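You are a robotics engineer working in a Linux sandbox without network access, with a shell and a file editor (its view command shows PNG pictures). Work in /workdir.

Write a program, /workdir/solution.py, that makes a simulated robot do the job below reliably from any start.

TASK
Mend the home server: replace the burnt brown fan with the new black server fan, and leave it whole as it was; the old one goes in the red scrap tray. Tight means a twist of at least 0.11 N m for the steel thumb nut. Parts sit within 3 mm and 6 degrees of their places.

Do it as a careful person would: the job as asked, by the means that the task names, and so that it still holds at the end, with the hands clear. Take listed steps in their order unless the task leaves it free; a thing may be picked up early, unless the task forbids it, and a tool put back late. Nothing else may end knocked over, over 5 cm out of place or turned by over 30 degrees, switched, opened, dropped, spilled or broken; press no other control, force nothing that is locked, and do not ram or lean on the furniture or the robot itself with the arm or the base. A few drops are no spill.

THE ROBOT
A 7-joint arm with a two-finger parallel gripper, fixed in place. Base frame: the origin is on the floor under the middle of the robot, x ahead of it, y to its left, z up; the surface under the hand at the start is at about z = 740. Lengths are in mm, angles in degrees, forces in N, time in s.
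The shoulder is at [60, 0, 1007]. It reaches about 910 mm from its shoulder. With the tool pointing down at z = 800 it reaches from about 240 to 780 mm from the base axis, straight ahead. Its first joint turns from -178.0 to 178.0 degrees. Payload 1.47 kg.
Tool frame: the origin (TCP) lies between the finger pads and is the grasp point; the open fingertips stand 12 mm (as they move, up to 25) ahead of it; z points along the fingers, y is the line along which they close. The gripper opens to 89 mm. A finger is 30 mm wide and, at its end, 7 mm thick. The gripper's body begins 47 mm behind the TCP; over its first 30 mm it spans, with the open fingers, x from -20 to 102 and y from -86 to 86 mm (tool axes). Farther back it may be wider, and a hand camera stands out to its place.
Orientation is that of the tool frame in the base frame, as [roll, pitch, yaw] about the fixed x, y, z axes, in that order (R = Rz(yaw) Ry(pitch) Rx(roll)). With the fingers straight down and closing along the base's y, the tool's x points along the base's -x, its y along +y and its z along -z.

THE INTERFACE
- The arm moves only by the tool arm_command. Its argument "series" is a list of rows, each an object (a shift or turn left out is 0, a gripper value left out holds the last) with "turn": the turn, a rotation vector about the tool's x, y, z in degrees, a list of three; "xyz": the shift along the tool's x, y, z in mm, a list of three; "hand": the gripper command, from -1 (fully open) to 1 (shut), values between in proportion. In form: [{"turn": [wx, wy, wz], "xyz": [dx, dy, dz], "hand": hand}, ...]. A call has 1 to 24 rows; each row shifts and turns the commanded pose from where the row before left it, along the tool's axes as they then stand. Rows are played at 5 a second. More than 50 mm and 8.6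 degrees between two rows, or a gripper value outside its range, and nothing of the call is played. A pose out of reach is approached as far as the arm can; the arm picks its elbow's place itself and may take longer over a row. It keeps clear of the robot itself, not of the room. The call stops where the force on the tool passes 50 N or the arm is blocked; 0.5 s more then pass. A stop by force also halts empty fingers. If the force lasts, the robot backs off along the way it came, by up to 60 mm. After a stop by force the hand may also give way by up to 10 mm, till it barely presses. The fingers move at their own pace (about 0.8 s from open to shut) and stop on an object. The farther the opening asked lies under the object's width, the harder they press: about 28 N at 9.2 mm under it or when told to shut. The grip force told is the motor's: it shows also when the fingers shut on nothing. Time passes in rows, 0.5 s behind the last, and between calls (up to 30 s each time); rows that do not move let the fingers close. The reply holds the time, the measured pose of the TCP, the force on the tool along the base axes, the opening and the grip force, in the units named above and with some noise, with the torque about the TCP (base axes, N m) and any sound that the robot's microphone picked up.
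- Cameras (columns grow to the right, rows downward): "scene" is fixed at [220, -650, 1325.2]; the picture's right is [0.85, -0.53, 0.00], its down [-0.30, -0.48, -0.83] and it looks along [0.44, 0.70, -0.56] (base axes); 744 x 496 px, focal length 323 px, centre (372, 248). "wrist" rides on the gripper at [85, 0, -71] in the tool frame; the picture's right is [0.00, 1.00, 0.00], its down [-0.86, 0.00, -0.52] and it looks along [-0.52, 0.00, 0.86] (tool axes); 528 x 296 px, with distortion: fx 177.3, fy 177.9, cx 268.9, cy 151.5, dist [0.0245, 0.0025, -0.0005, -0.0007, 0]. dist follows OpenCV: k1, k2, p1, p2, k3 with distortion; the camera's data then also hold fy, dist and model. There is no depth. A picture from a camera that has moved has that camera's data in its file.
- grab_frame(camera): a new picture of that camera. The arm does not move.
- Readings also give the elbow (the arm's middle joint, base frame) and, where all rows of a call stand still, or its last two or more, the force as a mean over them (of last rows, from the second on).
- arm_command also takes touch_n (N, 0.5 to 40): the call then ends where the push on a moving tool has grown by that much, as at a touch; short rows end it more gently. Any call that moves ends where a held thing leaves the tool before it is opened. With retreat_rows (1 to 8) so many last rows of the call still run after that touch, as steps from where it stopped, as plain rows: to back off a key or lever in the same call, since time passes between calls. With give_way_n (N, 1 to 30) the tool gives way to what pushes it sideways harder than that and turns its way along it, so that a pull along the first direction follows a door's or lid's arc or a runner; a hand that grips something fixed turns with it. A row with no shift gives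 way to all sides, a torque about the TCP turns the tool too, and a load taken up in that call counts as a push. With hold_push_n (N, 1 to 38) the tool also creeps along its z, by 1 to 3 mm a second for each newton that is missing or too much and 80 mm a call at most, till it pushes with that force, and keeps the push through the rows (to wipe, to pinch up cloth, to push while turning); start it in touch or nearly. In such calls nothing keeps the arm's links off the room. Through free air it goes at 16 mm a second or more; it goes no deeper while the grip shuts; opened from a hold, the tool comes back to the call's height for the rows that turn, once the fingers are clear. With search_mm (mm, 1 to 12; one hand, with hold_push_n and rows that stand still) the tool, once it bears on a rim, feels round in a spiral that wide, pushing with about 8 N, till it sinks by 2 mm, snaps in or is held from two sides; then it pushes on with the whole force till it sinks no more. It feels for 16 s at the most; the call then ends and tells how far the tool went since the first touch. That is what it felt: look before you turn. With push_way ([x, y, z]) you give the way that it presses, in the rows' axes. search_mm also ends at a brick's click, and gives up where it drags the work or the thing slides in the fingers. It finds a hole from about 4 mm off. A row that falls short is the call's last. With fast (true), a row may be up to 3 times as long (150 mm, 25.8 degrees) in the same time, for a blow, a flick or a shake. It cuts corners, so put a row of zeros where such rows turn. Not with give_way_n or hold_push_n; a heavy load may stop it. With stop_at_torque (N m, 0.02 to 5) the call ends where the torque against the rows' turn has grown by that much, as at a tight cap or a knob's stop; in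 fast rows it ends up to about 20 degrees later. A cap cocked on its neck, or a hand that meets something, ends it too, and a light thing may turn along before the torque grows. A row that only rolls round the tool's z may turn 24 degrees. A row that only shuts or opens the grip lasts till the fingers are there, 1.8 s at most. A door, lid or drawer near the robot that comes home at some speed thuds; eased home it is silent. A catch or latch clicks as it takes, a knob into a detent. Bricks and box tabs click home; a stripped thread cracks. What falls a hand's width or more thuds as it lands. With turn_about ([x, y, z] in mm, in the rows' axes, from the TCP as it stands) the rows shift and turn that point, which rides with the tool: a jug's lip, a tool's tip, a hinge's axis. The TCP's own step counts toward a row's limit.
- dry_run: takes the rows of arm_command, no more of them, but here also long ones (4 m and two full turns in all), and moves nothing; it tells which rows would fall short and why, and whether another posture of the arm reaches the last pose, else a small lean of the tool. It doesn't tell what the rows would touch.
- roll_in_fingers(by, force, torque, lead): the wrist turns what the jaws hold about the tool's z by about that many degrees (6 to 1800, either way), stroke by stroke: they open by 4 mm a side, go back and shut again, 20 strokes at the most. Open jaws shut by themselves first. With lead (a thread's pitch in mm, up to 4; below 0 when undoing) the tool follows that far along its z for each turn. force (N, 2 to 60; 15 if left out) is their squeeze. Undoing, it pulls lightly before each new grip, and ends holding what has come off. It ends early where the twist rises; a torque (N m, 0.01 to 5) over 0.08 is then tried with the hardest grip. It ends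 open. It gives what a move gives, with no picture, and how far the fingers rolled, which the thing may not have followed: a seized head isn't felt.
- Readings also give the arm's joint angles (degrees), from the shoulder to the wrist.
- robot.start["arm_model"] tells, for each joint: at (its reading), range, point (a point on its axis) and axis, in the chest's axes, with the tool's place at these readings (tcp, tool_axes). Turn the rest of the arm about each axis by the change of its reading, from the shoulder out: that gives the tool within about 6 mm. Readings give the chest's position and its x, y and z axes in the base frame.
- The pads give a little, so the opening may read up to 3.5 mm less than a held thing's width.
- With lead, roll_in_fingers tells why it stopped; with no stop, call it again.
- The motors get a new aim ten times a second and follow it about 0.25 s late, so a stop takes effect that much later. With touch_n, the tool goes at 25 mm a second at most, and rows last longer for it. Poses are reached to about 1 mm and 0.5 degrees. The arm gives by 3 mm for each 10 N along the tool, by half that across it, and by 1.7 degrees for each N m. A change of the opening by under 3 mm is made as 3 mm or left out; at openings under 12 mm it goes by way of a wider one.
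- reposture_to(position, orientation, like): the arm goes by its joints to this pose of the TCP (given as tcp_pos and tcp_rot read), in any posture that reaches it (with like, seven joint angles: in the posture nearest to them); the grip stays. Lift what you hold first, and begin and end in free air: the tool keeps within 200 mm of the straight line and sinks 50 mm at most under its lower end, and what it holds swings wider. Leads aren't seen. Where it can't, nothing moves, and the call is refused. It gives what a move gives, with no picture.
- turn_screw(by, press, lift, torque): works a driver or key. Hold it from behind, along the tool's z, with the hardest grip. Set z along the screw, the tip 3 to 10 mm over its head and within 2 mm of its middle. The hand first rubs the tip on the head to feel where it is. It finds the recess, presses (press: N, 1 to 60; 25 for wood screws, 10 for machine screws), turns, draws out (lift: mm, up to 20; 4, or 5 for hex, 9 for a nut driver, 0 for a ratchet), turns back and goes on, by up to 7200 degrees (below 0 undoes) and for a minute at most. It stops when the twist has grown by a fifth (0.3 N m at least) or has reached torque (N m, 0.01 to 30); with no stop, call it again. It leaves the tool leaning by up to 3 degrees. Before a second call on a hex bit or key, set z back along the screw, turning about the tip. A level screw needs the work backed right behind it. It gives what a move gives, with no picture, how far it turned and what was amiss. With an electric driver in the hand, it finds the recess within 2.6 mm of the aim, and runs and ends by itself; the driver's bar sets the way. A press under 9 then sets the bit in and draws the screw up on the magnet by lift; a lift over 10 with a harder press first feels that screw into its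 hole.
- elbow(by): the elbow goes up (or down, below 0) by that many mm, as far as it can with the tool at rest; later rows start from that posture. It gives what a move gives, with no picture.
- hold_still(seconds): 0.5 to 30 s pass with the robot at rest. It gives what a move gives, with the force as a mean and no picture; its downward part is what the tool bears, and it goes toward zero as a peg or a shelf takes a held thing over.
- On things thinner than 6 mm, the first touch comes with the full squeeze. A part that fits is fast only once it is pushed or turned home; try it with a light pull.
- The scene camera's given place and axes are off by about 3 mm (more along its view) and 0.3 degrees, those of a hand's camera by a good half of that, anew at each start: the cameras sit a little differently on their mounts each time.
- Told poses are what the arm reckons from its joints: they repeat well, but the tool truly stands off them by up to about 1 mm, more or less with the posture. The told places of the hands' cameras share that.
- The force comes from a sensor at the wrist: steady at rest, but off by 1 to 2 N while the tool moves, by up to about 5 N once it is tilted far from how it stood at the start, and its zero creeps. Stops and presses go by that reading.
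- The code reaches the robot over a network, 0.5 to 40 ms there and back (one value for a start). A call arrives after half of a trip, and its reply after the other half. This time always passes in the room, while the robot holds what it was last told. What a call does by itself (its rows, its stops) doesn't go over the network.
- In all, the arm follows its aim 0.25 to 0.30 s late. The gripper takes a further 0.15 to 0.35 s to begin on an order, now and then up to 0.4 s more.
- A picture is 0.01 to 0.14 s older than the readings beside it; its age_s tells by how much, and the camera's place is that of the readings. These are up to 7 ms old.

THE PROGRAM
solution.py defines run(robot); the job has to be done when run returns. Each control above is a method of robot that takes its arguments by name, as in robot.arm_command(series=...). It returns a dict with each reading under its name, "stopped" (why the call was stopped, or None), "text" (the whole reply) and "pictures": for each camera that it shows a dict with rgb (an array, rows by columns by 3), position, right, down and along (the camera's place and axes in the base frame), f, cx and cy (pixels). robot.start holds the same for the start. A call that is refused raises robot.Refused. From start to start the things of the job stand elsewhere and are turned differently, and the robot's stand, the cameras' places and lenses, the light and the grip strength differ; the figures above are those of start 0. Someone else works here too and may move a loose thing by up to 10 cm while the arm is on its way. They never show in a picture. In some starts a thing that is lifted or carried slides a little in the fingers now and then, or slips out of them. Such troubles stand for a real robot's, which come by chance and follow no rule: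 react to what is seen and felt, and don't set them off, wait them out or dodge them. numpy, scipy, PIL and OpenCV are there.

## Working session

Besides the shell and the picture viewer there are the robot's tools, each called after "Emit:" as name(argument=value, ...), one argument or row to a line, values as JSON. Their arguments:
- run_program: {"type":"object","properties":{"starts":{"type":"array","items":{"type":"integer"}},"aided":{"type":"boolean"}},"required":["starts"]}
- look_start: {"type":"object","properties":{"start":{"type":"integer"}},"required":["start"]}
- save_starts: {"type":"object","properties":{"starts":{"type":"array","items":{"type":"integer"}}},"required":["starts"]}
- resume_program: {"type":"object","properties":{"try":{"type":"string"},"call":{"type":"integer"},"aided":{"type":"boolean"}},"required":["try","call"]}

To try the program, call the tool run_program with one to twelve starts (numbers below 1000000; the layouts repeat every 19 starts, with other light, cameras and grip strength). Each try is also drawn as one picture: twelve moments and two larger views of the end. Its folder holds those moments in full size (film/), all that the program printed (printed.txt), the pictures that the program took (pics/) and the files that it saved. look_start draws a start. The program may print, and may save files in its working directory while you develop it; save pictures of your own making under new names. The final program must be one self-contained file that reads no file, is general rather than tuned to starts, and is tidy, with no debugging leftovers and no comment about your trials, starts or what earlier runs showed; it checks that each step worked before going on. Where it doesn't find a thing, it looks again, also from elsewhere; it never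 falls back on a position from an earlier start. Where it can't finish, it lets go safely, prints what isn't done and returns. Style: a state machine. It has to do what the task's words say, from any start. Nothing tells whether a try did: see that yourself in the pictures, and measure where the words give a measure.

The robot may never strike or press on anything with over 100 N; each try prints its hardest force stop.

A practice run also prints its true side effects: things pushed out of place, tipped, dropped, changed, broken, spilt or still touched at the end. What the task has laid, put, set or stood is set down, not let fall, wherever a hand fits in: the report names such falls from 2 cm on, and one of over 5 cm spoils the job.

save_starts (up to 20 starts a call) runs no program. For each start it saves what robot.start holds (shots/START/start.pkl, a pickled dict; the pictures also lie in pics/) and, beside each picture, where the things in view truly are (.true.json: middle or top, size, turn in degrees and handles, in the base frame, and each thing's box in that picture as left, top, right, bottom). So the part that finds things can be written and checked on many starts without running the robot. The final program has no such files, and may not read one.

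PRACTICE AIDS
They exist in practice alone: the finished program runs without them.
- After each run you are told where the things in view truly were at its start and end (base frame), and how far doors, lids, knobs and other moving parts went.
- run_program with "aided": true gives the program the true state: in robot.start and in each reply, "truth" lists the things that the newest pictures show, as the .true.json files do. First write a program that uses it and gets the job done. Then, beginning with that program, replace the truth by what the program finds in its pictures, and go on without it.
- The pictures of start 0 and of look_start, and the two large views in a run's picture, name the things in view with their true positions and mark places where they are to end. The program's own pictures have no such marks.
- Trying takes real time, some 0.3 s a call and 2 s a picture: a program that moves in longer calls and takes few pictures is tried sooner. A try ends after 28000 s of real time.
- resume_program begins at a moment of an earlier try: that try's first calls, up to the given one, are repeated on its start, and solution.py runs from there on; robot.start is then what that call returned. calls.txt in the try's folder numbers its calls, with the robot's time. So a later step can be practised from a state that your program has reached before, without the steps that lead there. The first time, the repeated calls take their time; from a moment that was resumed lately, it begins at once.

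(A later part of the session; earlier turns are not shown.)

```bash
cd /workdir; sed -n 520,1001p dev/src/f_job.py
```

```text
            plan = Plan(view, Frame(pose.point, pose.facing + part.skew), self.table_z, half, 2.0)
            taken = opened(plan.seen & ~self.table.shows_bare(plan), 5) > 0
            if not taken.any():
                break
            self.table.bare &= Frame(plan.xy[taken].mean(axis=0)).gap(self.table.xy, (0, 0)) > 45
        return pose

    def park(self):
        """Stands the held part on the table."""
        self.set_down(self.clear_parking().at_height(self.z(self.part.hold)))
        self.let_go('table')
        return self.choose

    def grasp_for(self, part):
        """The best upright pose that takes a part from the table ready for fitting, or None."""
        frame, kind, relief = part.frame, part.kind, self.relief()
        if kind is NUT:
            facings = [self.arm.bearing(frame.origin) + twist for twist in (100, 70, 35, 0, -35, -70, -100)]
        else:
            facings = sorted((frame.yaw, frame.yaw + 180), key=lambda facing: abs(self.arm.twist(frame.origin, facing)) > 100)
        for pose in (Pose(frame.origin, self.z(kind.hold), facing) for facing in facings):
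            if (abs(self.arm.twist(pose.point, pose.facing)) < 150 and self.arm.reaches(pose.at_height(self.z(TRAVEL)))
                    and min(relief.clearance(pose.hand(kind.opening + more)) for more in (0, 8)) > 1):
                return pose
        return None

    def fetch(self):
        """Takes a part from the table, looking again till it lies where the hand is."""
        part = self.part
        for _ in range(6):
            grasp = self.grasp_for(part)
            pose = grasp or self.lookout(part.frame.origin, TRAVEL)
            close = distance(self.arm.position, pose.point) < 15
            height = grasp.z + 45 if grasp and close else self.z(TRAVEL)
            view = self.look(pose.at_height(height), 60 if part.kind is FAN else 44)
            found = self.spot(view, part.frame, 20) or self.spot(view, part.frame, 110)
            if found is None:
                part.place = 'lost'
                return self.search_nearby
            if part.kind is not FAN:
                found = Frame(found.origin, part.frame.yaw + wrap(found.yaw - part.frame.yaw, 180) * (part.kind is BAR))
            steady = distance(found.origin, part.frame.origin) < 3 and abs(wrap(found.yaw - part.frame.yaw)) < 4
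            part.frame = found
            if close and steady:
                break
        else:
            raise Failed('the %s does not hold still' % part.name)
        grasp = self.grasp_for(part)
        if grasp is None:
            part.body = Body(at(found.origin, self.z(part.kind.height / 2)),
                             Rotation.from_euler('z', found.yaw, degrees=True).as_matrix())
            return self.shift
        part.flipped = abs(wrap(grasp.facing - part.frame.yaw)) > 135
        self.lower_round(grasp, part.kind.opening)
        self.take(tries_left=2)
        self.arm.move(grasp.at_height(self.z(TRAVEL)), step=20)
        return self.choose

    # ------------------------------------------------------------ parts that have gone astray

    def search_nearby(self):
        """Looks for the part on the table round the place where it was last."""
        part = self.part
        if case_gap(self.server, part.frame.origin) == 0:
            return self.search_server
        if part.kind is FAN:
            view = self.look(self.lookout(part.frame.origin, LOOK), FULL_OPENING)
            if self.found_standing([view], part.frame, 20) or self.found_standing([view], part.frame, 120):
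                return self.choose
        return self.examine(part.frame.origin) or self.search_server

    def search_server(self):
        """Looks for the part in its own place, and then all over the server."""
        part = self.part
        u = part.slot if part.kind is NUT else 0
        self.travel(self.station(u), FULL_OPENING)
        if self.in_place(self.locate(u), LOOSE_NUT_RISE):
            part.place = 'server'
            return self.choose
        plans = self.survey_server()
        foreign = list(map(changed, plans, self.surveys[part.kind])) if part in (*self.nuts, self.new_fan) else None
        places = self.server.moved(0, CASE_OFFSET).point(*np.mgrid[-160:161:4, -132:133:4]).reshape(-1, 2)
        if not self.found_lying(plans, foreign, places, range(9, 76, 6)):
            return self.search_table
        if case_gap(self.server, part.frame.origin) > 0:
            return self.examine(part.frame.origin) or self.shift
        return self.shift

    def in_place(self, view, rise=0.0):
        """Whether the view shows a nut on its stud, risen by so much, or a fan the right way round in its socket."""
        part = self.part
        place, z = self.server.moved(part.slot, 0, self.air), self.z(part.kind.seat + part.kind.mark)
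        if part.kind is NUT:
            return find_nut(view, place.origin, z + rise, 7) is not None
        seen = find_fan(view, place, z, 8, 10) if part.kind is FAN else None
        return seen is not None and distance(seen.origin, place.origin) < 2.5

    def search_table(self):
        """Looks over the whole table, from other places each time."""
        self.map_table((12, 22, 34)[self.visits[self.search_table, self.part] % 3])
        return self.search_map

    def search_map(self):
        """Looks closely at whatever on the map of the table might be the part."""
        part, relief = self.part, self.relief()
        places = self.table.patches(self.paint, part.kind.height + 5)
        places = [point for point in places if relief.height(point) <= TRAY_FLOOR]
        if part.kind is FAN and any(self.found_standing(self.table.views, Frame(point), 50) for point in places[:8]):
            return self.choose
        for point in places[:4]:
            state = self.examine(point)
            if state:
                return state
        raise Failed('the %s is not to be seen within reach' % part.name)

    def examine(self, point, centred=False):
        """Views a place on the table from all round; returns the next state if the part lies near it."""
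        part, table, relief = self.part, self.table, self.relief()
        places = point + np.mgrid[-112:113:4, -112:113:4].reshape(2, -1).T
        open_table = table.top & (table.headroom > 35)
        places = places[table.read(open_table, places) & (case_gap(self.server, places) > 0)]
        if len(places) == 0:
            return None
        views = self.survey(Frame(point, self.arm.bearing(point) - 90), TRAVEL)
        plans = [Plan(view, Frame(point), self.table_z, 180 + part.kind.size[0] / 2, 1.0) for view in views]
        for plan in plans:
            plan.seen &= table.read(table.room(table.top), plan.xy) > 6
        foreign = None
        if part in (*self.nuts, self.new_fan):
            foreign = [~table.shows_bare(plan) & (relief.veil(plan) < self.z(8)) & (case_gap(self.server, plan.xy) > 2)
                       for plan in plans]
        if not self.found_lying(plans, foreign, places, range(7, 30, 5)):
            return None
        if not centred and distance(part.body.centre, point) > 45:
            return self.examine(part.frame.origin, centred=True)
        upright = part.kind is FAN or self.slant(part.body.axes) < 40
        return self.choose if upright and self.found_standing(views, part.frame, 12) else self.shift

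    def found_standing(self, views, guess, within):
        for view in views:
            frame = self.spot(view, guess, within)
            if frame:
                self.part.frame, self.part.place = frame, 'table'
                return True
        return False

    def found_lying(self, plans, foreign, places, heights):
        """Fits the part to what has its colour and, where masks of that are given, does not belong there."""
        part, relief = self.part, self.relief()
        paints = [self.paint(plan.rgb) for plan in plans]
        sights = list(map(Sight, plans, paints, foreign or paints, map(relief.veil, plans)))
        body = find_body(sights, part.kind.skin, places, [self.z(height) for height in heights])
        if body is None:
            return False
        level = relief.height(body.centre)
        floor = self.z(level) if level <= TRAY_FLOOR else None
        if part.kind is NUT:
            body = nut_at_rest(sights, NUT.skin, body, floor)
        elif part.kind is FAN and floor:
            body = fan_at_rest(FAN.skin, body, floor)
        if part is self.new_fan:
            body = arrow_up(sights, body)
        if body is None or not any(self.grips(body)):
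            return False
        part.body, part.frame = body, Frame(body.centre)
        return True

    def grips(self, body):
        """The ways in which the hand can take the part as it lies."""
        relief, skin = self.relief(), self.part.kind.skin
        points, normals = body.points(skin), skin.normals @ body.axes.T
        level_axis = body.axes[:, np.argmin(np.abs(body.axes[2]) - (0.3, 0, 0))]
        for facing in heading(level_axis) + np.arange(0, 360, 10):
            closing, twist = at(towards(facing + 90), 0), abs(self.arm.twist(body.centre, facing))
            across = (points - body.centre) @ closing
            between = np.abs(across) < 33
            square, width = normals @ closing * between, np.ptp(across[between])
            if square.max() < 0.7 or not between.all() and abs(closing @ body.axes[:, 0]) < 0.97:
                continue
            middle = body.centre + closing * (across[between].min() + width / 2)
            faces = [points[side * square > square.max() - 0.01] for side in (-1, 1)]
            beyond = points[~between & (np.abs(across) < 55)]
            squared = Rotation.align_vectors(closing, normals[square.argmax()])[0].as_matrix() @ body.axes
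            for lean, slack in product(LEANS, (16, 8)):
                pose = Pose(middle[:2], middle[2] + FINGER_TIP / 2, facing, lean)
                if not self.works_at(pose):
                    continue
                tcps, costs = place_pads(pose.at_height(middle[2]), width, slack, points[between], faces, beyond, relief)
                tried = sum(distance(miss.point, pose.point) < 35 and miss.lean == lean
                            and abs(wrap(miss.facing - facing, 180)) < 15 for miss in self.part.misses)
                costs += np.degrees(np.arccos(min(square.max(), 1))) + 0.2 * width - 1.5 * slack
                costs += 0.05 * twist + 0.15 * abs(lean) + 40 * tried
                if len(tcps):
                    yield from self.ways_to_lay(pose, tcps, costs, width, slack, Body(body.centre, squared))

    def works_at(self, pose):
        return all(self.arm.reaches(each) and self.arm.at_ease(each) for each in (pose, pose.at_height(self.z(TRAVEL))))

    def ways_to_lay(self, pose, tcps, costs, width, slack, body):
        """For each slant of the hand, the grip that leaves the part most upright and lets it sink least."""
        goals = [replace(pose, lean=lean) for lean in LEANS]
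        if self.part.kind is BAR and self.slant(body.axes) > 135:
            goals += [replace(pose, lean=0, tilt=tilt) for tilt in TILTS]
        points, hand = body.points(self.part.kind.skin), hand_outline(width)
        skew = heading(body.axes[:, 0] @ pose.axes * (1, -1, 1))
        for goal in goals:
            turn = goal.axes @ pose.axes.T
            sink = np.min(points @ turn[2]) - tcps @ turn[2] - np.min(hand @ goal.axes[2])
            totals = costs + 5 * np.maximum(sink, 0) + self.slant(turn @ body.axes) ** 2 / 50 + 0.15 * abs(goal.lean)
            tcp = tcps[totals.argmin()]
            yield Grip(totals.min(), replace(pose, point=tcp[:2], z=tcp[2]), width, width + slack, skew, goal)

    def slant(self, axes):
        """How far from upright the part is with its axes like these."""
        rises = np.clip(axes[2], -1, 1)
        if self.part.kind is BAR:
            return np.degrees(np.arccos(rises[2]) + 3 * np.arcsin(abs(rises[0])))
        return 0.0 if self.part is self.old_fan else np.degrees(np.arccos(rises[2]))

    def plan_shift(self):
        """The best grip for which there is a place to lay the part down, and the pose at that place."""
        grips = sorted(self.grips(self.part.body), key=lambda grip: grip.cost)
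        if not grips:
            raise Failed('the hand cannot get at the %s' % self.part.name)
        crowded = set()
        for grip in grips:
            slant = grip.goal.lean, grip.goal.tilt
            goal = None if slant in crowded else self.parking(grip.goal, grip.width, grip.skew, roomy=True)
            if goal:
                return grip, goal
            crowded.add(slant)
        raise Hopeless('There is no room on the table for the %s.' % self.part.name)

    def shift(self):
        """Takes the part as it lies and lays it on open table, turned as far towards upright as the wrist allows."""
        part = self.part
        part.place = 'lost'
        grip, goal = self.plan_shift()
        part.misses.append(grip.pose)
        self.lower_round(grip.pose, grip.opening, above=part.kind.height + 10)
        self.arm.set_fingers(0)
        if not 9 < self.arm.opening < grip.opening - 4:
            raise Failed('the fingers did not close on the %s' % part.name)
        held = (part.body.points(part.kind.skin) - grip.pose.position) @ grip.pose.axes
        held = np.vstack([held, hand_outline(self.arm.opening)])
        upright, taken, laid = (-(held @ axes[2]).min() for axes in (pointing_down(0), grip.pose.axes, goal.axes))
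        self.now_holds(upright, skew=grip.skew)
        self.pull_out('lost')
        part.misses.clear()
        carry = self.z(max(TRAVEL, 80 + max(upright, taken, laid)))
        self.arm.move(grip.pose.at_height(carry), step=20)
        if part is self.old_fan:
            return self.scrap_fan
        self.travel(goal.at_height(carry))
        self.set_down(goal.at_height(self.z(laid)), above=40)
        self.let_go('lost', slack=16 if part.kind is BAR else 10)
        return self.choose

    # ------------------------------------------------------------ taking the server apart

    def at_stroke_start(self, nut, rise, way):
        """Puts the open fingers round a nut on its stud, turned for a stroke (`way` 1 tightens, -1 undoes)."""
        self.travel(self.station(nut.slot), 60)
        view = self.locate(nut.slot)
        point = self.server.point(nut.slot)
        if not self.in_place(view, rise):
            nut.place, nut.frame = 'server' if nut.tight else 'lost', Frame(point)
            raise Failed('the %s is not on its stud' % nut.name)
        self.lower_round(Pose(point, self.z(NUT.seat + NUT.hold + rise), self.arm.bearing(point) + way * STROKE / 2),
                         NUT.opening)

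    def wind_back(self, way):
        self.arm.set_fingers(30)
        pose = self.arm.pose
        self.arm.roll(self.arm.twist(pose.point, pose.facing) - way * STROKE / 2)

    def undo_nut(self):
        """Turns a nut off, stroke by stroke, till a light pull shows that it is free."""
        nut = self.part
        self.at_stroke_start(nut, 0, -1)
        for stroke in range(20):
            if not self.arm.grip(NUT_WIDTH):
                raise Failed('the fingers did not close on the %s' % nut.name)
            nut.tight = False
            self.arm.roll(-STROKE, -STROKE_LEAD * (stroke * STROKE_LEAD < LOOSE_NUT_RISE))
            if stroke >= 9 and self.comes_free():
                self.now_holds(NUT.hold)
                self.arm.move(self.arm.pose.at_height(self.z(TRAVEL)), step=15)
                return self.park
            self.wind_back(-1)
        raise Failed('the %s does not come off' % nut.name)

    def comes_free(self):
        pose, rest = self.arm.pose, self.arm.weight()
        self.arm.move(pose.at_height(pose.z + 1.5))
        if self.arm.weight() - rest < 1.5 and not self.arm.feel(pose.z + 14, 4):
            return True
        self.arm.move(pose)
        return False

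    def lift_bar(self):
        self.travel(self.station(0), 60)
        self.locate(0)
        self.bar.flipped = True
        self.lower_round(self.station(0, BAR.seat + BAR.hold), BAR.opening)
        self.take()
        self.pull_out('server')
        self.arm.move(self.station(0), step=15)
        return self.park

    def pull_fan(self):
        """Tells the burnt fan by its colour and the airflow by the other fans' arrows, then pulls the fan."""
        fan, top = self.old_fan, self.z(FAN_SEAT + FAN_HEIGHT)
        self.travel(self.station(0), 60)
        view = self.locate(0)
        tops = [Plan(view, self.server.moved(u), top, (16, 11), 1.0).rgb for u in FAN_SLOTS]
        warmth = [float(np.mean(rgb[..., 0] - rgb[..., 2])) for rgb in tops]
        if max(warmth) - np.median(warmth) < 8:
            raise Failed('no fan looks burnt')
        fan.slot = self.new_fan.slot = FAN_SLOTS[int(np.argmax(warmth))]
        arrows = [find_fan(view, self.server.moved(u), top, 6) for u in FAN_SLOTS if u != fan.slot]
        arrows = [frame for frame in arrows if frame]
        if not arrows:
            raise Failed('the arrows on the sound fans are not to be seen')
        self.air = 180.0 * (abs(wrap(arrows[0].yaw - self.server.yaw)) > 90)
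        fan.flipped = self.air == 0
        self.lower_round(self.station(fan.slot, FAN.seat + FAN.hold), FAN.opening)
        self.take()
        self.pull_out('server')
        self.arm.move(self.station(fan.slot), step=15)
        return self.scrap_fan

    def seek_tray(self):
        for _ in range(2):
            for point in self.table.patches(redness, 90):
                for view in self.table.views:
                    tray = find_tray(view, Frame(point), self.z(TRAY_RIM - 8), 60)
                    if tray:
                        return tray
            self.map_table()
        raise Failed('the tray is not to be seen')

    def tray_pose(self):
        """The most upright pose that stands the held fan well inside the tray."""
        heights = [self.z(TRAY_FLOOR + self.old_fan.hold), self.z(TRAVEL)]
        here, relief, best = self.arm.pose, self.relief(), None
        for inward in (0, 14):
            point = self.tray.origin - inward * towards(self.arm.bearing(self.tray.origin))
            for turn in (0, 90, 180, 270):
                pose = self.arm.leaning(point, heights, self.tray.yaw + turn)
                twist = self.arm.twist(point, self.tray.yaw + turn)
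                if pose and abs(twist) < 140:
                    cost = (10 * abs(pose.lean) + inward + 0.1 * abs(twist - self.arm.twist(here.point, here.facing))
                            + 200 * (relief.clearance(pose.hand(FULL_OPENING - 20)) < 0))
                    if best is None or cost < best[0]:
                        best = (cost, pose)
        if best is None:
            raise Hopeless('The tray is out of reach.')
        return best[1]

    def scrap_fan(self):
        """Stands the burnt fan in the tray."""
        self.tray = self.tray or self.seek_tray()
        for _ in range(5):
            view = self.look(self.tray_pose().at_height(self.z(TRAVEL)))
            found = find_tray(view, self.tray, self.z(TRAY_RIM - 4), 120)
            if found is None:
                self.map_table()
                self.tray = self.seek_tray()
                continue
            steady = distance(found.origin, self.tray.origin) < 12 and abs(wrap(found.yaw - self.tray.yaw, 180)) < 10
            self.tray = found
            if steady:
                break
        else:
            raise Failed('the tray does not hold still')
        pose = self.tray_pose()
        self.set_down(pose)
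        early = self.arm.position[2] - pose.z
        if early > 15:
            self.old_fan.hold += early
            raise Failed('the burnt fan touched down early')
        self.let_go('tray')
        self.check_tray(self.snap())
        return self.choose

    def check_tray(self, view):
        plan = Plan(view, self.tray, self.z(TRAY_RIM), np.divide(TRAY_SIZE, 2), 1.0)
        if np.sum(brownness(plan.rgb) * plan.seen) < 250:
            self.part, self.old_fan.place = self.old_fan, 'lost'
            raise Failed('the burnt fan is not in the tray')

    # ------------------------------------------------------------ putting it together

    def insert(self, part, turn, rim, rest, force):
        """Lowers the held part into its place; `rim` and `rest` are its underside's heights at first contact and home."""
        view = self.locate(0 if part.kind is FAN else part.slot, turn)
        offset, hold = self.offset_in_hand(part, view), part.kind.hold
        if offset is not None and (part.kind is BAR or offset < part.offset):
            part.offset = offset
        elif offset is not None:
            camera = (view.position - self.arm.position) @ self.arm.axes
            hold += (offset - part.offset) * (hold - part.kind.mark - camera[2]) / (camera[0] - offset)
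        facing, above = self.server.yaw + turn, 25 if offset is None else 12
        pose = Pose(self.server.point(part.slot) - part.offset * towards(facing), self.z(rim + hold + above), facing)
        self.arm.move(pose.at_height(self.z(TRAVEL)), pose, step=15)
        touched = self.arm.feel(self.z(rest + part.kind.hold - 4), force)
        if touched and self.arm.position[2] > self.z(rest + hold + 3):
            self.arm.feel_in(8)
        if not touched or self.arm.position[2] > self.z(rim + hold - 4):
            raise Failed('the %s did not go in' % part.name)

    def fit_fan(self):
        fan = self.new_fan
        turn = round(self.air + 180 * fan.flipped) % 360
        self.insert(fan, turn, FAN.seat + 14, FAN.seat, 5)
        self.arm.feel(self.arm.aim[2] - 6, 12)
        self.let_go('lost')
        if not self.in_place(self.locate(0, turn)):
            raise Failed('the new fan does not sit in its socket')
        fan.place = 'server'
        return self.choose

    def fit_bar(self):
        self.insert(self.bar, 180 * self.bar.flipped, NUT_TOP, BAR.seat, 5)
        self.let_go('lost')
        if abs(self.touch_top(0, BAR.seat + HANDLE_TOP) - self.z(BAR.seat + HANDLE_TOP)) > 2:
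            raise Failed('the bar does not sit on its studs')
        self.bar.place = 'server'
        return self.choose

    def fit_nut(self):
        self.insert(self.part, 180, NUT_TOP, NUT.seat + LOOSE_NUT_RISE, 4)
        self.let_go('server')
        return self.tighten_nut

    def tighten_nut(self):
        """Runs a nut down with a light grip, tightens it with a hard one, and feels that it is home."""
        nut = self.part
        self.at_stroke_start(nut, LOOSE_NUT_RISE, 1)
        for stroke in range(20):
            if not self.arm.grip(NUT_WIDTH, light=True):
                raise Failed('the fingers did not close on the %s' % nut.name)
            if self.arm.roll(STROKE, STROKE_LEAD * (stroke * STROKE_LEAD < LOOSE_NUT_RISE), stop_at_torque=SEATED_TORQUE):
                break
            self.wind_back(1)
        else:
            raise Failed('the %s does not take its thread' % nut.name)
        self.wind_back(0)
        self.arm.grip(NUT_WIDTH)
        self.arm.roll(70, per_row=3, stop_at_torque=TIGHT_TORQUE)
        tight = 'torque' in str(self.arm.reading['stopped']) or self.arm.reading['wrist_torque'][2] > 0.16
        self.arm.set_fingers(NUT.opening)
        if not tight or abs(self.touch_top(nut.slot, NUT_TOP) - self.z(NUT_TOP)) > 1.5:
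            raise Failed('the %s is not home yet' % nut.name)
        nut.tight = True
        return self.choose

    # ------------------------------------------------------------ the end

    def inspect(self):
        """Looks into the tray once more and takes the hand clear."""
        view = self.look(self.lookout(self.tray.origin, LOOK), FULL_OPENING)
        self.tray = find_tray(view, self.tray, self.z(TRAY_RIM - 4), 120) or self.tray
        self.check_tray(view)
        self.travel(self.high_station())
        print('Done: the new fan is in, the bar is clamped, and the burnt fan is in the tray.')

    def give_up(self):
        """Tells what is left to do, stands down whatever is held and takes the hand clear."""
        wanted = {part: 'tray' if part is self.old_fan else 'server' for part in self.parts}
        print('Not done: ' + '; '.join('the %s is not %s' % (part.name, 'tight' if part.place == place else 'in the ' + place)
                                       for part, place in wanted.items() if part.place != place or not part.tight))
        for step in (self.park if self.arm.holding else self.recover, self.recover):
            try:
                step()
            except (Dropped, Failed, Hopeless, self.robot.Refused) as trouble:
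                print('%s: %s' % (step.__name__, trouble))


def run(robot):
    Job(robot).run()
```

```bash
cd /workdir; cat dev/src/a_head.py dev/src/e_arm.py
```

```text
"""Replace the burnt fan of the home server: nuts off, bar off, fans swapped, bar on, nuts tight."""
from collections import Counter
from contextlib import suppress
from dataclasses import dataclass, field, replace
from itertools import product

import cv2
import numpy as np
from scipy.optimize import least_squares
from scipy.spatial.transform import Rotation

# The parts, in mm. Heights count from the table.
STUD_SPAN = 180.0
NUT_TOP = 60.5
NUT_HEIGHT = 13.0
NUT_WIDTH = 20.0
NUT_PROFILE = ((2.7, 6.5), (10, 6.5), (10, -3.5), (6, -3.5), (6, -6.5), (2.7, -6.5))
PITCH = 0.8
BAR_SEAT = 45.0
BAR_SIZE = (204.0, 14.0)
BAR_PLATE = 3.0
HANDLE_SIZE = (60.0, 12.0)
HANDLE_TOP = 17.0
FAN_SIZE = (40.0, 28.0)
FAN_HEIGHT = 40.0
FAN_SEAT = 5.0
FAN_SLOTS = (-52.0, 0.0, 52.0)
ARROW_OFFSET = 12.4
CASE_SIZE = (264.0, 213.0)
CASE_OFFSET = 21.0
CASE_BLOCKS = (  # u, v, length, width, height
    (0, 21, 264, 213, 5), (-131, 21, 3, 213, 31), (131, 21, 3, 213, 31), (0, -84, 264, 3, 31), (0, 127, 264, 3, 31),
    (-60, -64, 100, 33, 20), (60, -64, 100, 33, 20), (0, 0, 152, 34, 19), (-90, 0, 11, 11, 61), (90, 0, 11, 11, 61),
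    (-77, 88, 37, 60, 26), (0, 89, 56, 49, 28), (102, 86, 49, 81, 26))
TRAY_SIZE = (120.0, 100.0)
TRAY_FLOOR = 4.0
TRAY_RIM = 28.0
TALL = 260.0

# The hand.
FULL_OPENING = 88.8
FINGER_TIP = 25.0
FINGER_WIDTH = 30.0
STRONG_LEAN = 30.0
UP = np.array([0.0, 0.0, 1.0])


# ---------------------------------------------------------------- geometry

def wrap(angle, period=360.0):
    return (angle + period / 2) % period - period / 2


def heading(vector):
    return float(np.degrees(np.arctan2(vector[1], vector[0])))


def towards(angle):
    return np.array([np.cos(np.radians(angle)), np.sin(np.radians(angle))])


def at(point, z):
    return np.array([point[0], point[1], z], float)


def unit(vector):
    return vector / np.linalg.norm(vector)


def distance(a, b):
    return float(np.hypot(a[0] - b[0], a[1] - b[1]))


def pointing_down(facing, lean=0.0, tilt=0.0):
    """Tool axes: camera side towards `facing`, fingertips swung that way by `lean` and sideways by `tilt` degrees."""
    return Rotation.from_euler('ZYX', (facing, -lean, 180 + tilt), degrees=True).as_matrix()


class Frame:
    """A place and a direction on the table; u runs along the direction, v to its left."""

    def __init__(self, origin, yaw=0.0):
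        self.origin = np.array(origin[:2], float)
        self.yaw = float(yaw)
        self.axes = np.array([towards(yaw), towards(yaw + 90)])

    def point(self, u, v=0.0):
        return self.origin + np.multiply.outer(u, self.axes[0]) + np.multiply.outer(v, self.axes[1])

    def local(self, points):
        return (np.asarray(points)[..., :2] - self.origin) @ self.axes.T

    def moved(self, u, v=0.0, turn=0.0):
        return Frame(self.point(u, v), self.yaw + turn)

    def corners(self, size):
        return self.point(np.array((-1, 1, 1, -1)) * size[0] / 2, np.array((-1, -1, 1, 1)) * size[1] / 2)

    def gap(self, points, size):
        """Distance of the points from a rectangle of this size round the origin."""
        outside = np.maximum(np.abs(self.local(points)) - np.divide(size, 2), 0)
        return np.linalg.norm(outside, axis=-1)


# ---------------------------------------------------------------- the arm

class Dropped(Exception):
    """The held thing has left the fingers."""


class Failed(Exception):
    """A step did not work; it may be tried again."""


class Hopeless(Exception):
    """The job cannot be finished."""


@dataclass
class Pose:
    point: np.ndarray
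    z: float
    facing: float
    lean: float = 0.0
    tilt: float = 0.0

    @property
    def position(self):
        return at(self.point, self.z)

    @property
    def axes(self):
        return pointing_down(self.facing, self.lean, self.tilt)

    def at_height(self, z):
        return replace(self, z=z)

    def hand(self, opening):
        return self.position + hand_outline(opening) @ self.axes.T


class Arm:
    """Moves in the base frame, by keeping track of the commanded pose that the rows count from."""

    def __init__(self, robot):
        self.robot = robot
        self.reading = robot.start
        self.aim, self.aim_axes = self.position, self.axes
        self.holding = False
        model = robot.start['arm_model']
        joints = np.array(model['point'], float)
        along = np.array(model['tool_axes'], float)[2]
        hand = np.array(model['tcp']) - joints[4]
        self.shoulder = np.array(robot.start['chest position']) + joints[0] @ np.array(robot.start['chest axes'])
        self.links = np.linalg.norm(joints[[3, 4]] - joints[[1, 3]], axis=1)
        self.kink = np.arccos(abs(unit(joints[4] - joints[3]) @ model['axis'][4]))
        self.hand_length = abs(hand @ along)
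        self.hand_offset = np.linalg.norm(np.cross(hand, along))

    @property
    def position(self):
        return np.array(self.reading['tcp_pos'], float)

    @property
    def axes(self):
        return Rotation.from_euler('xyz', self.reading['tcp_rot'], degrees=True).as_matrix()

    @property
    def pose(self):
        """The commanded pose, rid of slight slants."""
        facing, pitch, roll = Rotation.from_matrix(self.aim_axes).as_euler('ZYX', degrees=True)
        lean, tilt = (angle if abs(angle) > 4 else 0.0 for angle in (-pitch, wrap(roll - 180)))
        return Pose(self.aim[:2], self.aim[2], facing, lean, tilt)

    @property
    def opening(self):
        return float(self.reading['grip_width'])

    def bearing(self, point):
        return heading(np.subtract(point[:2], self.shoulder[:2]))

    def radius(self, point):
        return distance(point, self.shoulder)

    def out_at(self, bearing, radius):
        return self.shoulder[:2] + radius * towards(bearing)

    def twist(self, point, facing):
        """How far the last joint stands from its middle."""
        return wrap(facing - self.bearing(point))

    def wrist(self, position, axes, forearm=None):
        """The wrist's place from the shoulder, and the way from it to the tool's axis."""
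        along = axes[:, 2]
        flange = position - self.hand_length * along - self.shoulder
        forearm = flange if forearm is None else forearm
        across = unit(forearm - (forearm @ along) * along)
        return flange - self.hand_offset * across, across

    def in_reach(self, position, axes, margin):
        return np.linalg.norm(self.wrist(position, axes)[0]) < self.links.sum() - margin

    def at_ease(self, pose):
        """Whether the wrist is bent, off its limits and away from the body, in the pose and halfway into its slant."""
        upper, lower = self.links
        for share in (1, 0.5):
            axes, forearm = pointing_down(pose.facing, share * pose.lean, share * pose.tilt), None
            for _ in range(4):
                wrist, across = self.wrist(pose.position, axes, forearm)
                stretch = np.linalg.norm(wrist)
                dip = np.arccos(min((stretch ** 2 + lower ** 2 - upper ** 2) / (2 * stretch * lower), 1)) + self.kink
                slope = np.arcsin(wrist[2] / stretch) - dip
                forearm = at(np.cos(slope) * towards(heading(wrist)), np.sin(slope))
            bend, turn = np.degrees(np.arccos(forearm @ axes[:, 2])), heading(across @ axes)
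            if bend < 20 or abs(turn) > 162 or np.hypot(*wrist[:2]) < 270 + abs(pose.lean):
                return False
        return True

    def reaches(self, pose):
        return self.in_reach(pose.position, pose.axes, 8) and self.radius(pose.point) > 300

    def drawn_in(self, pose, radius):
        """The pose, brought towards the shoulder till it is within that radius."""
        return replace(pose, point=self.out_at(self.bearing(pose.point), min(radius, self.radius(pose.point))))

    def leaning(self, point, heights, facing):
        """The most upright pose that reaches the point at all of these heights, or None."""
        outward = np.sign(np.cos(np.radians(self.twist(point, facing))))
        for lean in (0, 5, 10, 15, 20, 25, 30, 35):
            poses = [Pose(point, z, facing, outward * lean) for z in heights]
            if all(map(self.reaches, poses)) and poses[0].lean > -16:
                return poses[0]
        return None

    def eased(self, pose):
        """The pose without a strong lean; such leans are gone into and out of on the spot."""
        if pose.lean <= STRONG_LEAN:
            return pose
        return self.leaning(pose.point, [pose.z], pose.facing) or pose

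    def play(self, way, opening=None, **limits):
        """Plays one call through the given places and axes of the tool; returns whether it was stopped."""
        start, rows = self.aim, []
        for position, axes in way:
            shift = np.round((position - self.aim) @ self.aim_axes, 1)
            turn = np.round(Rotation.from_matrix(self.aim_axes.T @ axes).as_rotvec(degrees=True), 1)
            rows.append({'xyz': shift.tolist(), 'turn': turn.tolist()})
            self.aim = self.aim + self.aim_axes @ shift
            self.aim_axes = self.aim_axes @ Rotation.from_rotvec(turn, degrees=True).as_matrix()
        if opening is not None:
            rows[0]['hand'] = float(np.clip(1 - 2 * opening / FULL_OPENING, -1, 1))
        self.reading = self.robot.arm_command(series=rows, **limits)
        stopped = bool(self.reading['stopped'])
        line = self.aim - start
        if stopped and 'touch_n' in limits and line @ line > 1:
            self.aim = start + line * np.clip((self.position - start) @ line / (line @ line), 0, 1)
        elif stopped or 'hold_push_n' in limits:
            self.aim, self.aim_axes = self.position, self.axes
        pressing = np.linalg.norm(self.reading['force']) > 2
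        if np.linalg.norm(self.aim - self.position) > (5.0 if pressing else 1.8):
            self.aim = self.position
        if Rotation.from_matrix(self.aim_axes.T @ self.axes).magnitude() > np.radians(2.0 if pressing else 0.8):
            self.aim_axes = self.axes
        if self.holding and (self.opening < 7 or 'left the tool' in str(self.reading['stopped'])):
            self.holding = False
            raise Dropped
        if 'blocked' in str(self.reading['stopped']):
            raise Failed('the arm is blocked')
        return stopped

    def way_through(self, poses, step):
        way, position, axes = [], self.aim, self.aim_axes
        for pose in poses:
            swing = (self.twist(pose.point, pose.facing) - self.twist(position, heading(axes[:, 1]) + 90)
                     + wrap(self.bearing(pose.point) - self.bearing(position)))
            swing = np.radians(swing if abs(swing) < 340 else wrap(swing)) * UP
            tilt = (Rotation.from_rotvec(-swing) * Rotation.from_matrix(pose.axes @ axes.T)).as_rotvec()
            shift = pose.position - position
            turn = np.degrees(np.linalg.norm(swing) + np.linalg.norm(tilt))
            count = int(max(np.linalg.norm(shift) / step, turn / 8.2) + 0.98)
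            for share in np.arange(1, count + 1) / count:
                turned = Rotation.from_rotvec(swing * share) * Rotation.from_rotvec(tilt * share)
                way.append((position + shift * share, turned.as_matrix() @ axes))
            position, axes = pose.position, pose.axes
        return way + [(position, axes)]

    def move(self, *poses, step=35.0, opening=None):
        """Goes through free air by way of the poses."""
        for _ in range(2):
            way = self.way_through(poses, step)
            while way:
                count = 20 if 24 < len(way) < 28 else 24
                rows, way = way[:count], way[count:]
                before = (self.aim, self.aim_axes)
                if self.play(rows, opening):
                    raise Failed('the arm was stopped on its way: %s' % self.reading['stopped'])
                if np.linalg.norm(self.reading['force']) > 10:
                    self.play([before, *rows][-2:-6:-1])
                    raise Failed('the hand met something on its way')
            if np.linalg.norm(self.position - poses[-1].position) < 1.8:
                return
            poses = poses[-1:]
        if np.linalg.norm(self.position - poses[-1].position) > 4:
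            raise Failed('a pose is out of reach')

    def feel(self, z, force, step=1.5):
        """Goes straight down or up to a height; returns whether a touch of that force came first."""
        heights = np.linspace(self.aim[2], z, int(abs(z - self.aim[2]) / step) + 2)[1:]
        way = [(at(self.aim, height), self.aim_axes) for height in heights]
        return any(self.play(way[first:first + 24], touch_n=force) for first in range(0, len(way), 24))

    def feel_in(self, force):
        """Searches round the place of a touch till the held part sinks in."""
        self.play([(self.aim, self.aim_axes)] * 4, hold_push_n=force, search_mm=4)

    def roll(self, angle, sink=0.0, per_row=23.5, **limits):
        """Turns about the tool's axis, clockwise from above; returns whether a limit stopped it."""
        count = int(abs(angle) / per_row) + 1
        return self.play([(self.aim + sink * share * self.aim_axes[:, 2],
                           self.aim_axes @ Rotation.from_euler('z', angle * share, degrees=True).as_matrix())
                          for share in np.arange(1, count + 1) / count], **limits)

    def weight(self):
        """The downward pull on the tool at rest."""
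        self.reading = self.robot.hold_still(seconds=0.5)
        return -float(self.reading['force'][2])

    def set_fingers(self, opening):
        self.holding = False
        self.play([(self.aim, self.aim_axes)], opening)

    def grip(self, width, light=False):
        """Shuts on a thing of this width; returns whether that is what the fingers met."""
        self.set_fingers(width - 6 if light else 0)
        return width - 4 < self.opening < width + 2

    def contorted(self):
        """Whether the wrist has flipped or wound over, or the upper arm stays turned far when the elbow is lifted."""
        if abs(self.reading['joint angles'][2]) > 35:
            self.reading = self.robot.elbow(by=100)
        _, _, upper_arm, _, forearm, wrist, hand = self.reading['joint angles']
        wound = abs(self.twist(self.aim, self.pose.facing) + hand) > 180
        return wound or abs(upper_arm) > 70 or abs(forearm) > 90 or wrist < 0

    def unwind(self, pose):
        """Goes by the joints to a pose high in free air, in the plain posture with the elbow up."""
        like = [self.bearing(pose.point), 0, 0, 90, 0, 90, -self.twist(pose.point, pose.facing)]
        orientation = Rotation.from_matrix(pose.axes).as_euler('xyz', degrees=True)
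        self.reading = self.robot.reposture_to(position=pose.position.tolist(), orientation=orientation.tolist(), like=like)
        self.aim, self.aim_axes = pose.position, pose.axes
```

```bash
cd /workdir; cat dev/src/d_table.py; cat dev/shim.py dev/build.sh dev/rec.py dev/j.py dev/t_map.py; ls runs | tail -15
```

```text
# ---------------------------------------------------------------- the table

def case_gap(server, points):
    return server.moved(0, CASE_OFFSET).gap(points, CASE_SIZE)


def commonest(colours):
    """The colour that most of the samples share, whatever their shade."""
    colours = colours[::len(colours) // 1000 + 1] + 1
    hues = colours / colours.sum(axis=1, keepdims=True)
    alike = np.linalg.norm(hues[:, None] - hues, axis=2) < 0.02
    return np.median(colours[alike[alike.sum(axis=1).argmax()]], axis=0)


def opened(mask, size):
    return cv2.morphologyEx(mask.astype(np.uint8), cv2.MORPH_OPEN,
                            cv2.getStructuringElement(cv2.MORPH_ELLIPSE, (size, size)))


def hull(cells, shape):
    mask = np.zeros(shape, np.uint8)
    return cv2.fillConvexPoly(mask, cv2.convexHull(np.round(cells).astype(np.int32)), 1) > 0


class Table:
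    """A map of the table round the server: where it is bare, and where something tall may stand.

    All that lies beside and behind the bare table counts as tall; only the side towards the robot is open."""
    STEP = 3.0

    def __init__(self, views, server, z, shoulder):
        self.z, self.server, self.views = z, server, views
        self.plans = [Plan(view, Frame(server.origin), z, 600, self.STEP) for view in views]
        self.xy = self.plans[0].xy
        gap = case_gap(server, self.xy)
        beside = (gap > 30) & (gap < 110) & (np.abs(server.local(self.xy)[..., 1]) < 90)
        self.colour = commonest(np.concatenate([plan.rgb[beside & plan.seen & (redness(plan.rgb) < 0.2)]
                                                for plan in self.plans]))
        bare = np.any([self.shows_bare(plan) for plan in self.plans], axis=0) & (gap > 3)
        _, labels, stats, _ = cv2.connectedComponentsWithStats(opened(bare, 3))
        self.bare = (labels > 0) & (stats[labels, cv2.CC_STAT_AREA] * self.STEP ** 2 > 8000)
        cells = np.argwhere(self.bare)[:, ::-1]
        self.top = hull(cells, bare.shape)
        robot = Frame(shoulder, server.yaw).corners((600, 0))
        front = hull(np.vstack([cells, self.cells(robot)]), bare.shape) & ~self.top
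        red = np.any([redness(plan.rgb) > 0.5 for plan in self.plans], axis=0) & self.top
        covered = opened(~self.bare & ~front & ~red & (gap > 20), 5)
        _, labels = cv2.connectedComponents(covered)
        self.tall = np.isin(labels, labels[opened(covered, 25) > 0])
        self.headroom = self.room(~self.tall)

    def shows_bare(self, plan):
        smooth = cv2.GaussianBlur(plan.rgb, (0, 0), 1.0) + 1
        light = smooth.sum(axis=2)
        hue = self.colour / self.colour.sum()
        tolerance = np.clip(0.45 * np.linalg.norm(hue - 1 / 3), 0.02, 0.045)
        same = np.linalg.norm(smooth / light[..., None] - hue, axis=2) < tolerance
        return plan.seen & same & (light > 0.4 * self.colour.sum())

    def darkness(self, rgb):
        return np.clip((0.55 - brightness(rgb) / self.colour.mean()) / 0.15, 0, 1)

    def room(self, free):
        return np.minimum(cv2.distanceTransform(free.astype(np.uint8), cv2.DIST_L2, 5), len(free)) * self.STEP

    def cells(self, points):
        return self.plans[0].frame.local(points) / self.STEP + self.plans[0].middle

    def read(self, image, points):
        return look_up(image, self.cells(points))

    def brushes(self, points):
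        """How many of the points come close to something tall."""
        return int(np.sum((self.read(self.headroom, points) < 10) & (points[..., 2] < self.z + TALL + 40)))

    def patches(self, paint, size):
        """Middles of the patches of some paint that lie on the table outside the server, likeliest first."""
        found = []
        where = self.top & ~self.tall & (case_gap(self.server, self.xy) > 5)
        for plan in self.plans:
            bare = self.shows_bare(plan)
            around = plan.ring_mean(bare | (redness(plan.rgb) > 0.5), size + 10, size + 25)
            score = plan.ring_mean(paint(plan.rgb) * (where & plan.seen & ~bare), -1, size / 2) * np.minimum(around, 0.6)
            for _ in range(4):
                column, row, top = peak(score)
                if top > 0.1:
                    found.append((top, plan.point(column, row)))
                score[distance_map(plan, column, row) < size + 20] = 0
        places = []
        for _, point in sorted(found, key=lambda entry: -entry[0]):
            if all(distance(point, other) > 45 for other in places):
                places.append(point)
        return places


def look_up(image, cells):
    cells = np.clip(np.round(cells).astype(int), 0, np.subtract(image.shape[::-1], 1))
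    return image[cells[..., 1], cells[..., 0]]


def hand_outline(opening):
    """Points on the outside of the fingers, the gripper, its camera and the wrist, in the tool's axes."""
    pad, tip = opening / 2, finger_tip(opening)
    half = [(x, y, tip - back) for x in np.linspace(-0.5, 0.5, 7) * FINGER_WIDTH
            for back in (0, 5, 10, 15, 21, 28, 38, 46, 54, 62)
            for y in (pad, pad + np.interp(back, (0, 22, 38, 62), (7, 10, 24, 44)))]
    half += [(x, y, -47) for x in range(-20, 103, 10) for y in np.linspace(0, 50 if x > 20 else pad + 46, 7)]
    half += [(*(towards(angle) * (45, 66)), z) for z in range(-67, -180, -11) for angle in range(0, 181, 12)]
    half += [(*(125 * towards(angle)), -250) for angle in range(0, 181, 30)]
    return np.concatenate([half, np.multiply(half, (1, -1, 1))])


class Relief:
    """The heights of all that is known to stand on the table; blocks are (frame, size, height)."""
    FINE = 2

    def __init__(self, table, blocks):
        self.z, self.step = table.z, table.STEP / self.FINE
        self.corner = table.xy[0, 0]
        self.heights = TALL * np.kron(table.tall, np.ones((self.FINE, self.FINE))).astype(np.float32)
        for frame, size, height in sorted(blocks, key=lambda block: block[2]):
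            cells = (frame.corners(np.add(size, 1)) - self.corner) / self.step
            cv2.fillConvexPoly(self.heights, np.round(cells).astype(np.int32), float(height))

    def height(self, points):
        return look_up(self.heights, (points[..., :2] - self.corner) / self.step)

    def clearance(self, points):
        """How high the lowest of some points stays over what is under it."""
        return np.min(points[..., 2] - self.z - self.height(points), axis=-1)

    def veil(self, plan):
        """The level at which each line of sight of a plan meets something."""
        veil = np.zeros(plan.grey.shape, np.float32)
        for height in np.arange(3, 63, 3):
            shrink = (plan.camera[2] - self.z - height) / (plan.camera[2] - plan.z)
            veil[self.height(plan.camera[:2] + (plan.xy - plan.camera[:2]) * shrink) >= height] = height
        return self.z + veil




# ======== development logging (not part of the final program) ========
import pickle as _pk, traceback as _tb, time as _time
_SKIP = ('time_s', 'tcp_pos', 'tcp_rot', 'force', 'wrist_torque', 'grip_width', 'finger_force', 'joint angles', 'elbow',
         'chest position', 'chest axes', 'mean force', 'truth', "joints allow a turn about the tool's z of")
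_DROP = {'*': 0.0}; _SEED = 0
class _Log:
    def __init__(s, r):
        s._r = r; s.start = r.start; s.Refused = r.Refused; s.n = 0; s.f = open('log.txt', 'w'); s.truth = {}; s.t = 0; s.recent = []; s.now = []
    def last_truth(s, part):
        key = {'burnt fan': 'burnt', 'new fan': 'black', 'bar': 'blue fan bar'}.get(part.name, 'thumb nut')
        return [(t['centre'], t['yaw'], t['tilt']) for t in s.now if key in t['name'] and 'centre' in t]
    def w(s, *a):
        print(*a, file=s.f, flush=True)
    def __getattr__(s, name):
        def call(**kw):
            s.n += 1
            l = getattr(s._r, name)(**kw)
            if name == 'grab_frame':
                out = []; s.recent = s.recent[-3:] + [l.get('truth') or []]; s.now = list({(t['name'], tuple(t.get('centre', ()))): t for x in s.recent for t in x}.values())
                for t in l.get('truth') or []:
                    if 'centre' in t and 'leaf' not in t['name']:
                        v = (tuple(t['centre']), t['yaw'], t['tilt'])
                        if v not in s.truth.setdefault(t['name'], [])[-(3 if 'black' in t['name'] else 2 if 'nut' in t['name'] else 1):]:
                            s.truth[t['name']].append(v); out.append('%s %s y%s t%s' % (t['name'], [int(x) for x in v[0]], v[1], v[2]))
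                s.w(s.n, 'PIC', ' ; '.join(out))
            else:
                s.t = l['time_s']
                extra = [x for x in l['text'].split('\n') if x.split(':')[0] not in _SKIP]
                s.w(s.n, name[:4], len(kw.get('series', ())), {k: v for k, v in kw.items() if k not in ('series', 'position', 'like', 'orientation')} or '',
                    't', l['time_s'], l['tcp_pos'], l['tcp_rot'], 'F', l['force'], 'T', l['wrist_torque'][2], 'w', l['grip_width'], l['finger_force'],
                    'J', [round(x) for x in l['joint angles'][2:3] + l['joint angles'][4:]], 'e', (np.array(l['tcp_pos']) - s.job.arm.aim).round(1).tolist(), ' / '.join(extra)[:260])
            return l
        return call
def _fmt(x):
    if isinstance(x, Frame): return 'F(%.1f,%.1f,%.2f)' % (*x.origin, x.yaw)
    if isinstance(x, Pose): return 'P(%.1f,%.1f,%.1f,f%.1f,l%.0f,t%.0f)' % (*x.point, x.z, x.facing, x.lean, x.tilt)
    if isinstance(x, Body): return 'B(%.1f,%.1f,%.1f tilt%.0f x%s z%s)' % (*x.centre, np.degrees(np.arccos(np.clip(x.axes[2, 2], -1, 1))), x.axes[:, 0].round(2).tolist(), x.axes[:, 2].round(2).tolist())
    if isinstance(x, np.ndarray): return str(x.round(2).tolist())
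    if isinstance(x, (tuple, list)): return '(' + ','.join(map(_fmt, x)) + ')'
    if isinstance(x, float): return '%.2f' % x
    if isinstance(x, Part): return x.name
    return getattr(x, '__name__', None) or (str(x) if isinstance(x, (int, str, bool, type(None))) else type(x).__name__)
def run(robot):
    r = _Log(robot); g = globals()
    def traced(f, name):
        def t(*a, **k):
            try:
                v = f(*a, **k)
            except Exception as e:
                r.w('  !', name, type(e).__name__, e); raise
            r.w('  >', name, '=', _fmt(v)); return v
        t.__name__ = name
        return t
    def state(f, name):
        def t(self):
            r.w('== %s %s call %d t %s' % (name, self.part and self.part.name, r.n, r.t))
            if name not in ('choose',):
                d = {k: v for k, v in self.__dict__.items() if k in ('mount', 'table_z', 'server', 'tray', 'air')}
                r.w('   ', {k: _fmt(v) for k, v in d.items() if k != 'mount' or name == 'undo_nut'})
            return f(self)
        t.__name__ = name
        return t
    for n in ('find_nut', 'find_fan', 'find_bar', 'find_tray', 'find_clamped_bars', 'calibrate'): g[n] = traced(g[n], n)
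    Likeness.best = traced(Likeness.best, 'like')
    for n in ('offset_in_hand', 'clear_parking', 'grasp_for', 'tray_pose', 'touch_top', 'comes_free', 'spot', 'unwind'):
        if hasattr(Job, n): setattr(Job, n, traced(getattr(Job, n), n))
    for n in ('find_server', 'calibrate', 'recover', 'park', 'fetch', 'undo_nut', 'lift_bar', 'pull_fan', 'scrap_fan', 'fit_fan', 'fit_bar', 'fit_nut', 'tighten_nut', 'inspect', 'give_up', 'memorise', 'search_nearby', 'search_server', 'search_table', 'search_map', 'shift'):
        setattr(Job, n, state(getattr(Job, n), n))
    _fb, _lr, _sd = find_body, Job.lower_round, Job.set_down
    def fb(sights, skin, xy, levels):
        b = _fb(sights, skin, xy, levels)
        q = b and [float(e / a) for e, a in [agreement(sights, skin, b.centre[None], b.axes[None])]]
        r.w('  > find_body =', _fmt(b), q, 'true', r.last_truth(r.job.part))
        ims = []
        for s in sights:
            a = np.clip(s.plan.rgb, 0, 255).astype(np.uint8).copy(); e = np.dstack([(s.evidence * 127 + 128).astype(np.uint8)] * 3).copy()
            if b:
                c = s.plan.cells(b.points(skin)); h = cv2.convexHull(np.round(c).astype(np.int32))
                cv2.polylines(e, [h], True, (255, 0, 0)); m = np.clip(np.round(c.mean(0)).astype(int), 0, None); k = 70 if skin is not BAR.skin else 130
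                a, e = (np.pad(i, ((k, 2 * k + 200), (k, 2 * k + 200), (0, 0)))[m[1]:m[1] + 2 * k, m[0]:m[0] + 2 * k] for i in (a, e))
            ims.append(np.vstack([a, e]))
        cv2.imwrite('fit_%03d.png' % r.n, np.hstack(ims)[:, :, ::-1])
        with open('fit_%03d.pkl' % r.n, 'wb') as f:
            _pk.dump(dict(part=r.job.part.name, xy=xy, levels=levels, truth=r.last_truth(r.job.part), views=[(v.picture, v.clear) for v in r.views[-4:]], mount=r.job.mount,
                          sights=[dict(origin=s.plan.frame.origin, yaw=s.plan.frame.yaw, z=s.plan.z, middle=s.plan.middle, evidence=s.evidence.astype(np.float16), veil=s.veil.astype(np.int16)) for s in sights]), f)
        return b
    g['find_body'] = fb
    g['nut_at_rest'] = traced(nut_at_rest, 'find_body nut_at_rest')
    _sn = Job.snap; r.views = []
    def sn(self):
        v = _sn(self); r.views = r.views[-3:] + [v]; return v
    Job.snap = sn
    Job.lower_round = lambda self, pose, opening, **k: (r.w('  > lower_round', _fmt(pose), round(opening, 1)), _lr(self, pose, opening, **k))[1]
    Job.set_down = lambda self, pose, **k: (r.w('  > set_down', _fmt(pose)), _sd(self, pose, **k))[1]
    rng = np.random.default_rng(int(np.asarray(robot.start['pictures']['wrist']['rgb']).sum()) + _SEED)
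    plan = {'k': None, 'done': set()}
    _nh, _pl = Job.now_holds, Arm.play
    def nh(self, hold, tries_left=0, **k):
        key = (self.part.name, tries_left > 0); plan['k'] = None
        if key not in plan['done'] and hold == self.part.kind.hold:
            plan['done'].add(key)
            if rng.random() < _DROP.get(self.part.name, _DROP['*']):
                plan['k'] = int(rng.integers(1, 26 if tries_left else 14)) if rng.random() < 0.5 else int(rng.integers(3, 6))
        return _nh(self, hold, tries_left, **k)
    def pl(self, way, opening=None, **limits):
        if self.holding and plan['k'] is not None and not limits and opening is None:
            if plan['k'] > len(way):
                plan['k'] -= len(way)
            else:
                k, plan['k'] = plan['k'], None
                _pl(self, way[:k]); self.holding = False
                p, ax = self.aim, self.aim_axes; rows = [(p, ax)]; angle = 0
                if p[2] > r.job.z(70) and rng.random() < 0.8:
                    angle = rng.uniform(20, 52 if p[2] > r.job.z(110) else 32); d = self.bearing(p) + rng.uniform(60, 100) * rng.choice((-1, 1)); axis = -at(towards(d + 90), 0)
                    if r.job.part.kind is BAR:
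                        axis = ax[:, 0] * np.sign(axis @ ax[:, 0])
                    rows = [(p, Rotation.from_rotvec(axis * angle * i / 7, degrees=True).as_matrix() @ ax) for i in range(1, 8)]
                    _pl(self, rows)
                r.w('INJECT', r.job.part.name, p.round(), 'tilt', round(angle))
                _pl(self, rows[-1:], 70); _pl(self, rows[::-1] + [(p, ax)], 0)
                raise Dropped
        return _pl(self, way, opening, **limits)
    Job.now_holds, Arm.play = nh, pl
    _print = print
    def p(*a, **k):
        if 'file' in k: return _print(*a, **k)
        _print('[%d]' % r.n, *a); r.w('PRINT', *a)
    g['print'] = p
    r.job = Job(r)
    if '_experiment' in g: _experiment(r, rng)
    try:
        r.job.run()
    except Exception:
        _print(_tb.format_exc()[-900:]); r.w(_tb.format_exc())
    _print('calls', r.n, 't', r.t)
#!/bin/sh
cd /workdir/dev
if [ "$1" = final ]; then cat src/*.py > ../solution.py; else cat src/*.py shim.py > ../solution.py; fi
python -m py_compile ../solution.py && wc -l ../solution.py
"""rec.py RUN [from to] : recovery summary, or every line between two calls"""
import sys,re
L=open('/workdir/runs/'+sys.argv[1]+'/log.txt').read().split('\n'); n=0; st=''
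for l in L:
    m=re.match(r'(\d+) ',l)
    if m: n=int(m[1])
    if len(sys.argv)>2:
        if int(sys.argv[2])<=n<=int(sys.argv[3]) and not l.startswith('    {'):
            l=re.sub(r' t [\d.]+ \[',' [',l); l=re.sub(r'; the commanded pose.*| \(the readings.*| J \[.*?\]| T [-\d.]+','',l); print(l[:230])
        continue
    if l.startswith('=='): st=l.split()[1]
    if l.startswith(('INJECT','PRINT','  > find_body','Traceback')) or st=='shift' and l.startswith(('  > lower','  > set_down')): print(n,st[:13],l.strip()[:230].replace('.0,',',').replace('.0]',']').replace('.0)',')'))
import sys,re
for l in open('/workdir/runs/'+sys.argv[1]+'/log.txt'):
    m=re.match(r'(\d+) (\w+) (\d+).* t [\d.]+ (\[.*?\]) (\[.*?\]) F (\[.*?\]).* w ([\d.]+).* J (\[.*?\]) e \[.*?\](.*)',l)
    if m: n=int(m[1])
    if l.startswith('==') and int(sys.argv[2])<=int(l.split()[-3])<=int(sys.argv[3]): print(l.strip())
    if m and int(sys.argv[2])<=n<=int(sys.argv[3]): print(m[1],m[2],m[3],[round(x) for x in eval(m[4])],[round(x) for x in eval(m[5])],'F',[round(x) for x in eval(m[6])],'w',m[7],'J',m[8],m[9][:150])
import sys; sys.path.insert(0,'/workdir/dev')
from t_hm import *
def env(run):
    log=open(f'/workdir/runs/{run}/log.txt').read()
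    mount=np.array(eval(re.search(r"'mount': '(.*?)'",log)[1])); m=re.search(r"'mount'.*'table_z': '(.*?)', 'server': 'F(.*?)'",log); s=eval(m[2])
    return log,mount,float(m[1]),Frame(s[:2],s[2])
def tables(run,k=1):
    log,mount,z,srv=env(run); pics=[int(x) for x in re.findall(r'^(\d+) PIC',log,re.M)]
    for c in re.findall(r'== search_map .* call (\d+)',log)[:k]:
        yield Table([pic(run,p,mount) for p in [p for p in pics if p<=int(c)][-3:]],srv,z,np.array([60.,0,1007]))
if __name__=='__main__':
    ims=[]
    for run in sys.argv[1:]:
        for T in tables(run):
            im=T.plans[1].rgb*T.plans[1].seen[...,None]; im=im*0.7+np.dstack([T.tall,T.bare,T.top&~T.bare&~T.tall])*70; ims.append(im[::-1])
    show(ims,5,sc=0.62)
016_start78
016_start79
016_start80
016_start81
016_start83
018_start100
018_start101
018_start103
018_start74
018_start75
018_start80
018_start87
018_start90
018_start94
018_start97
```

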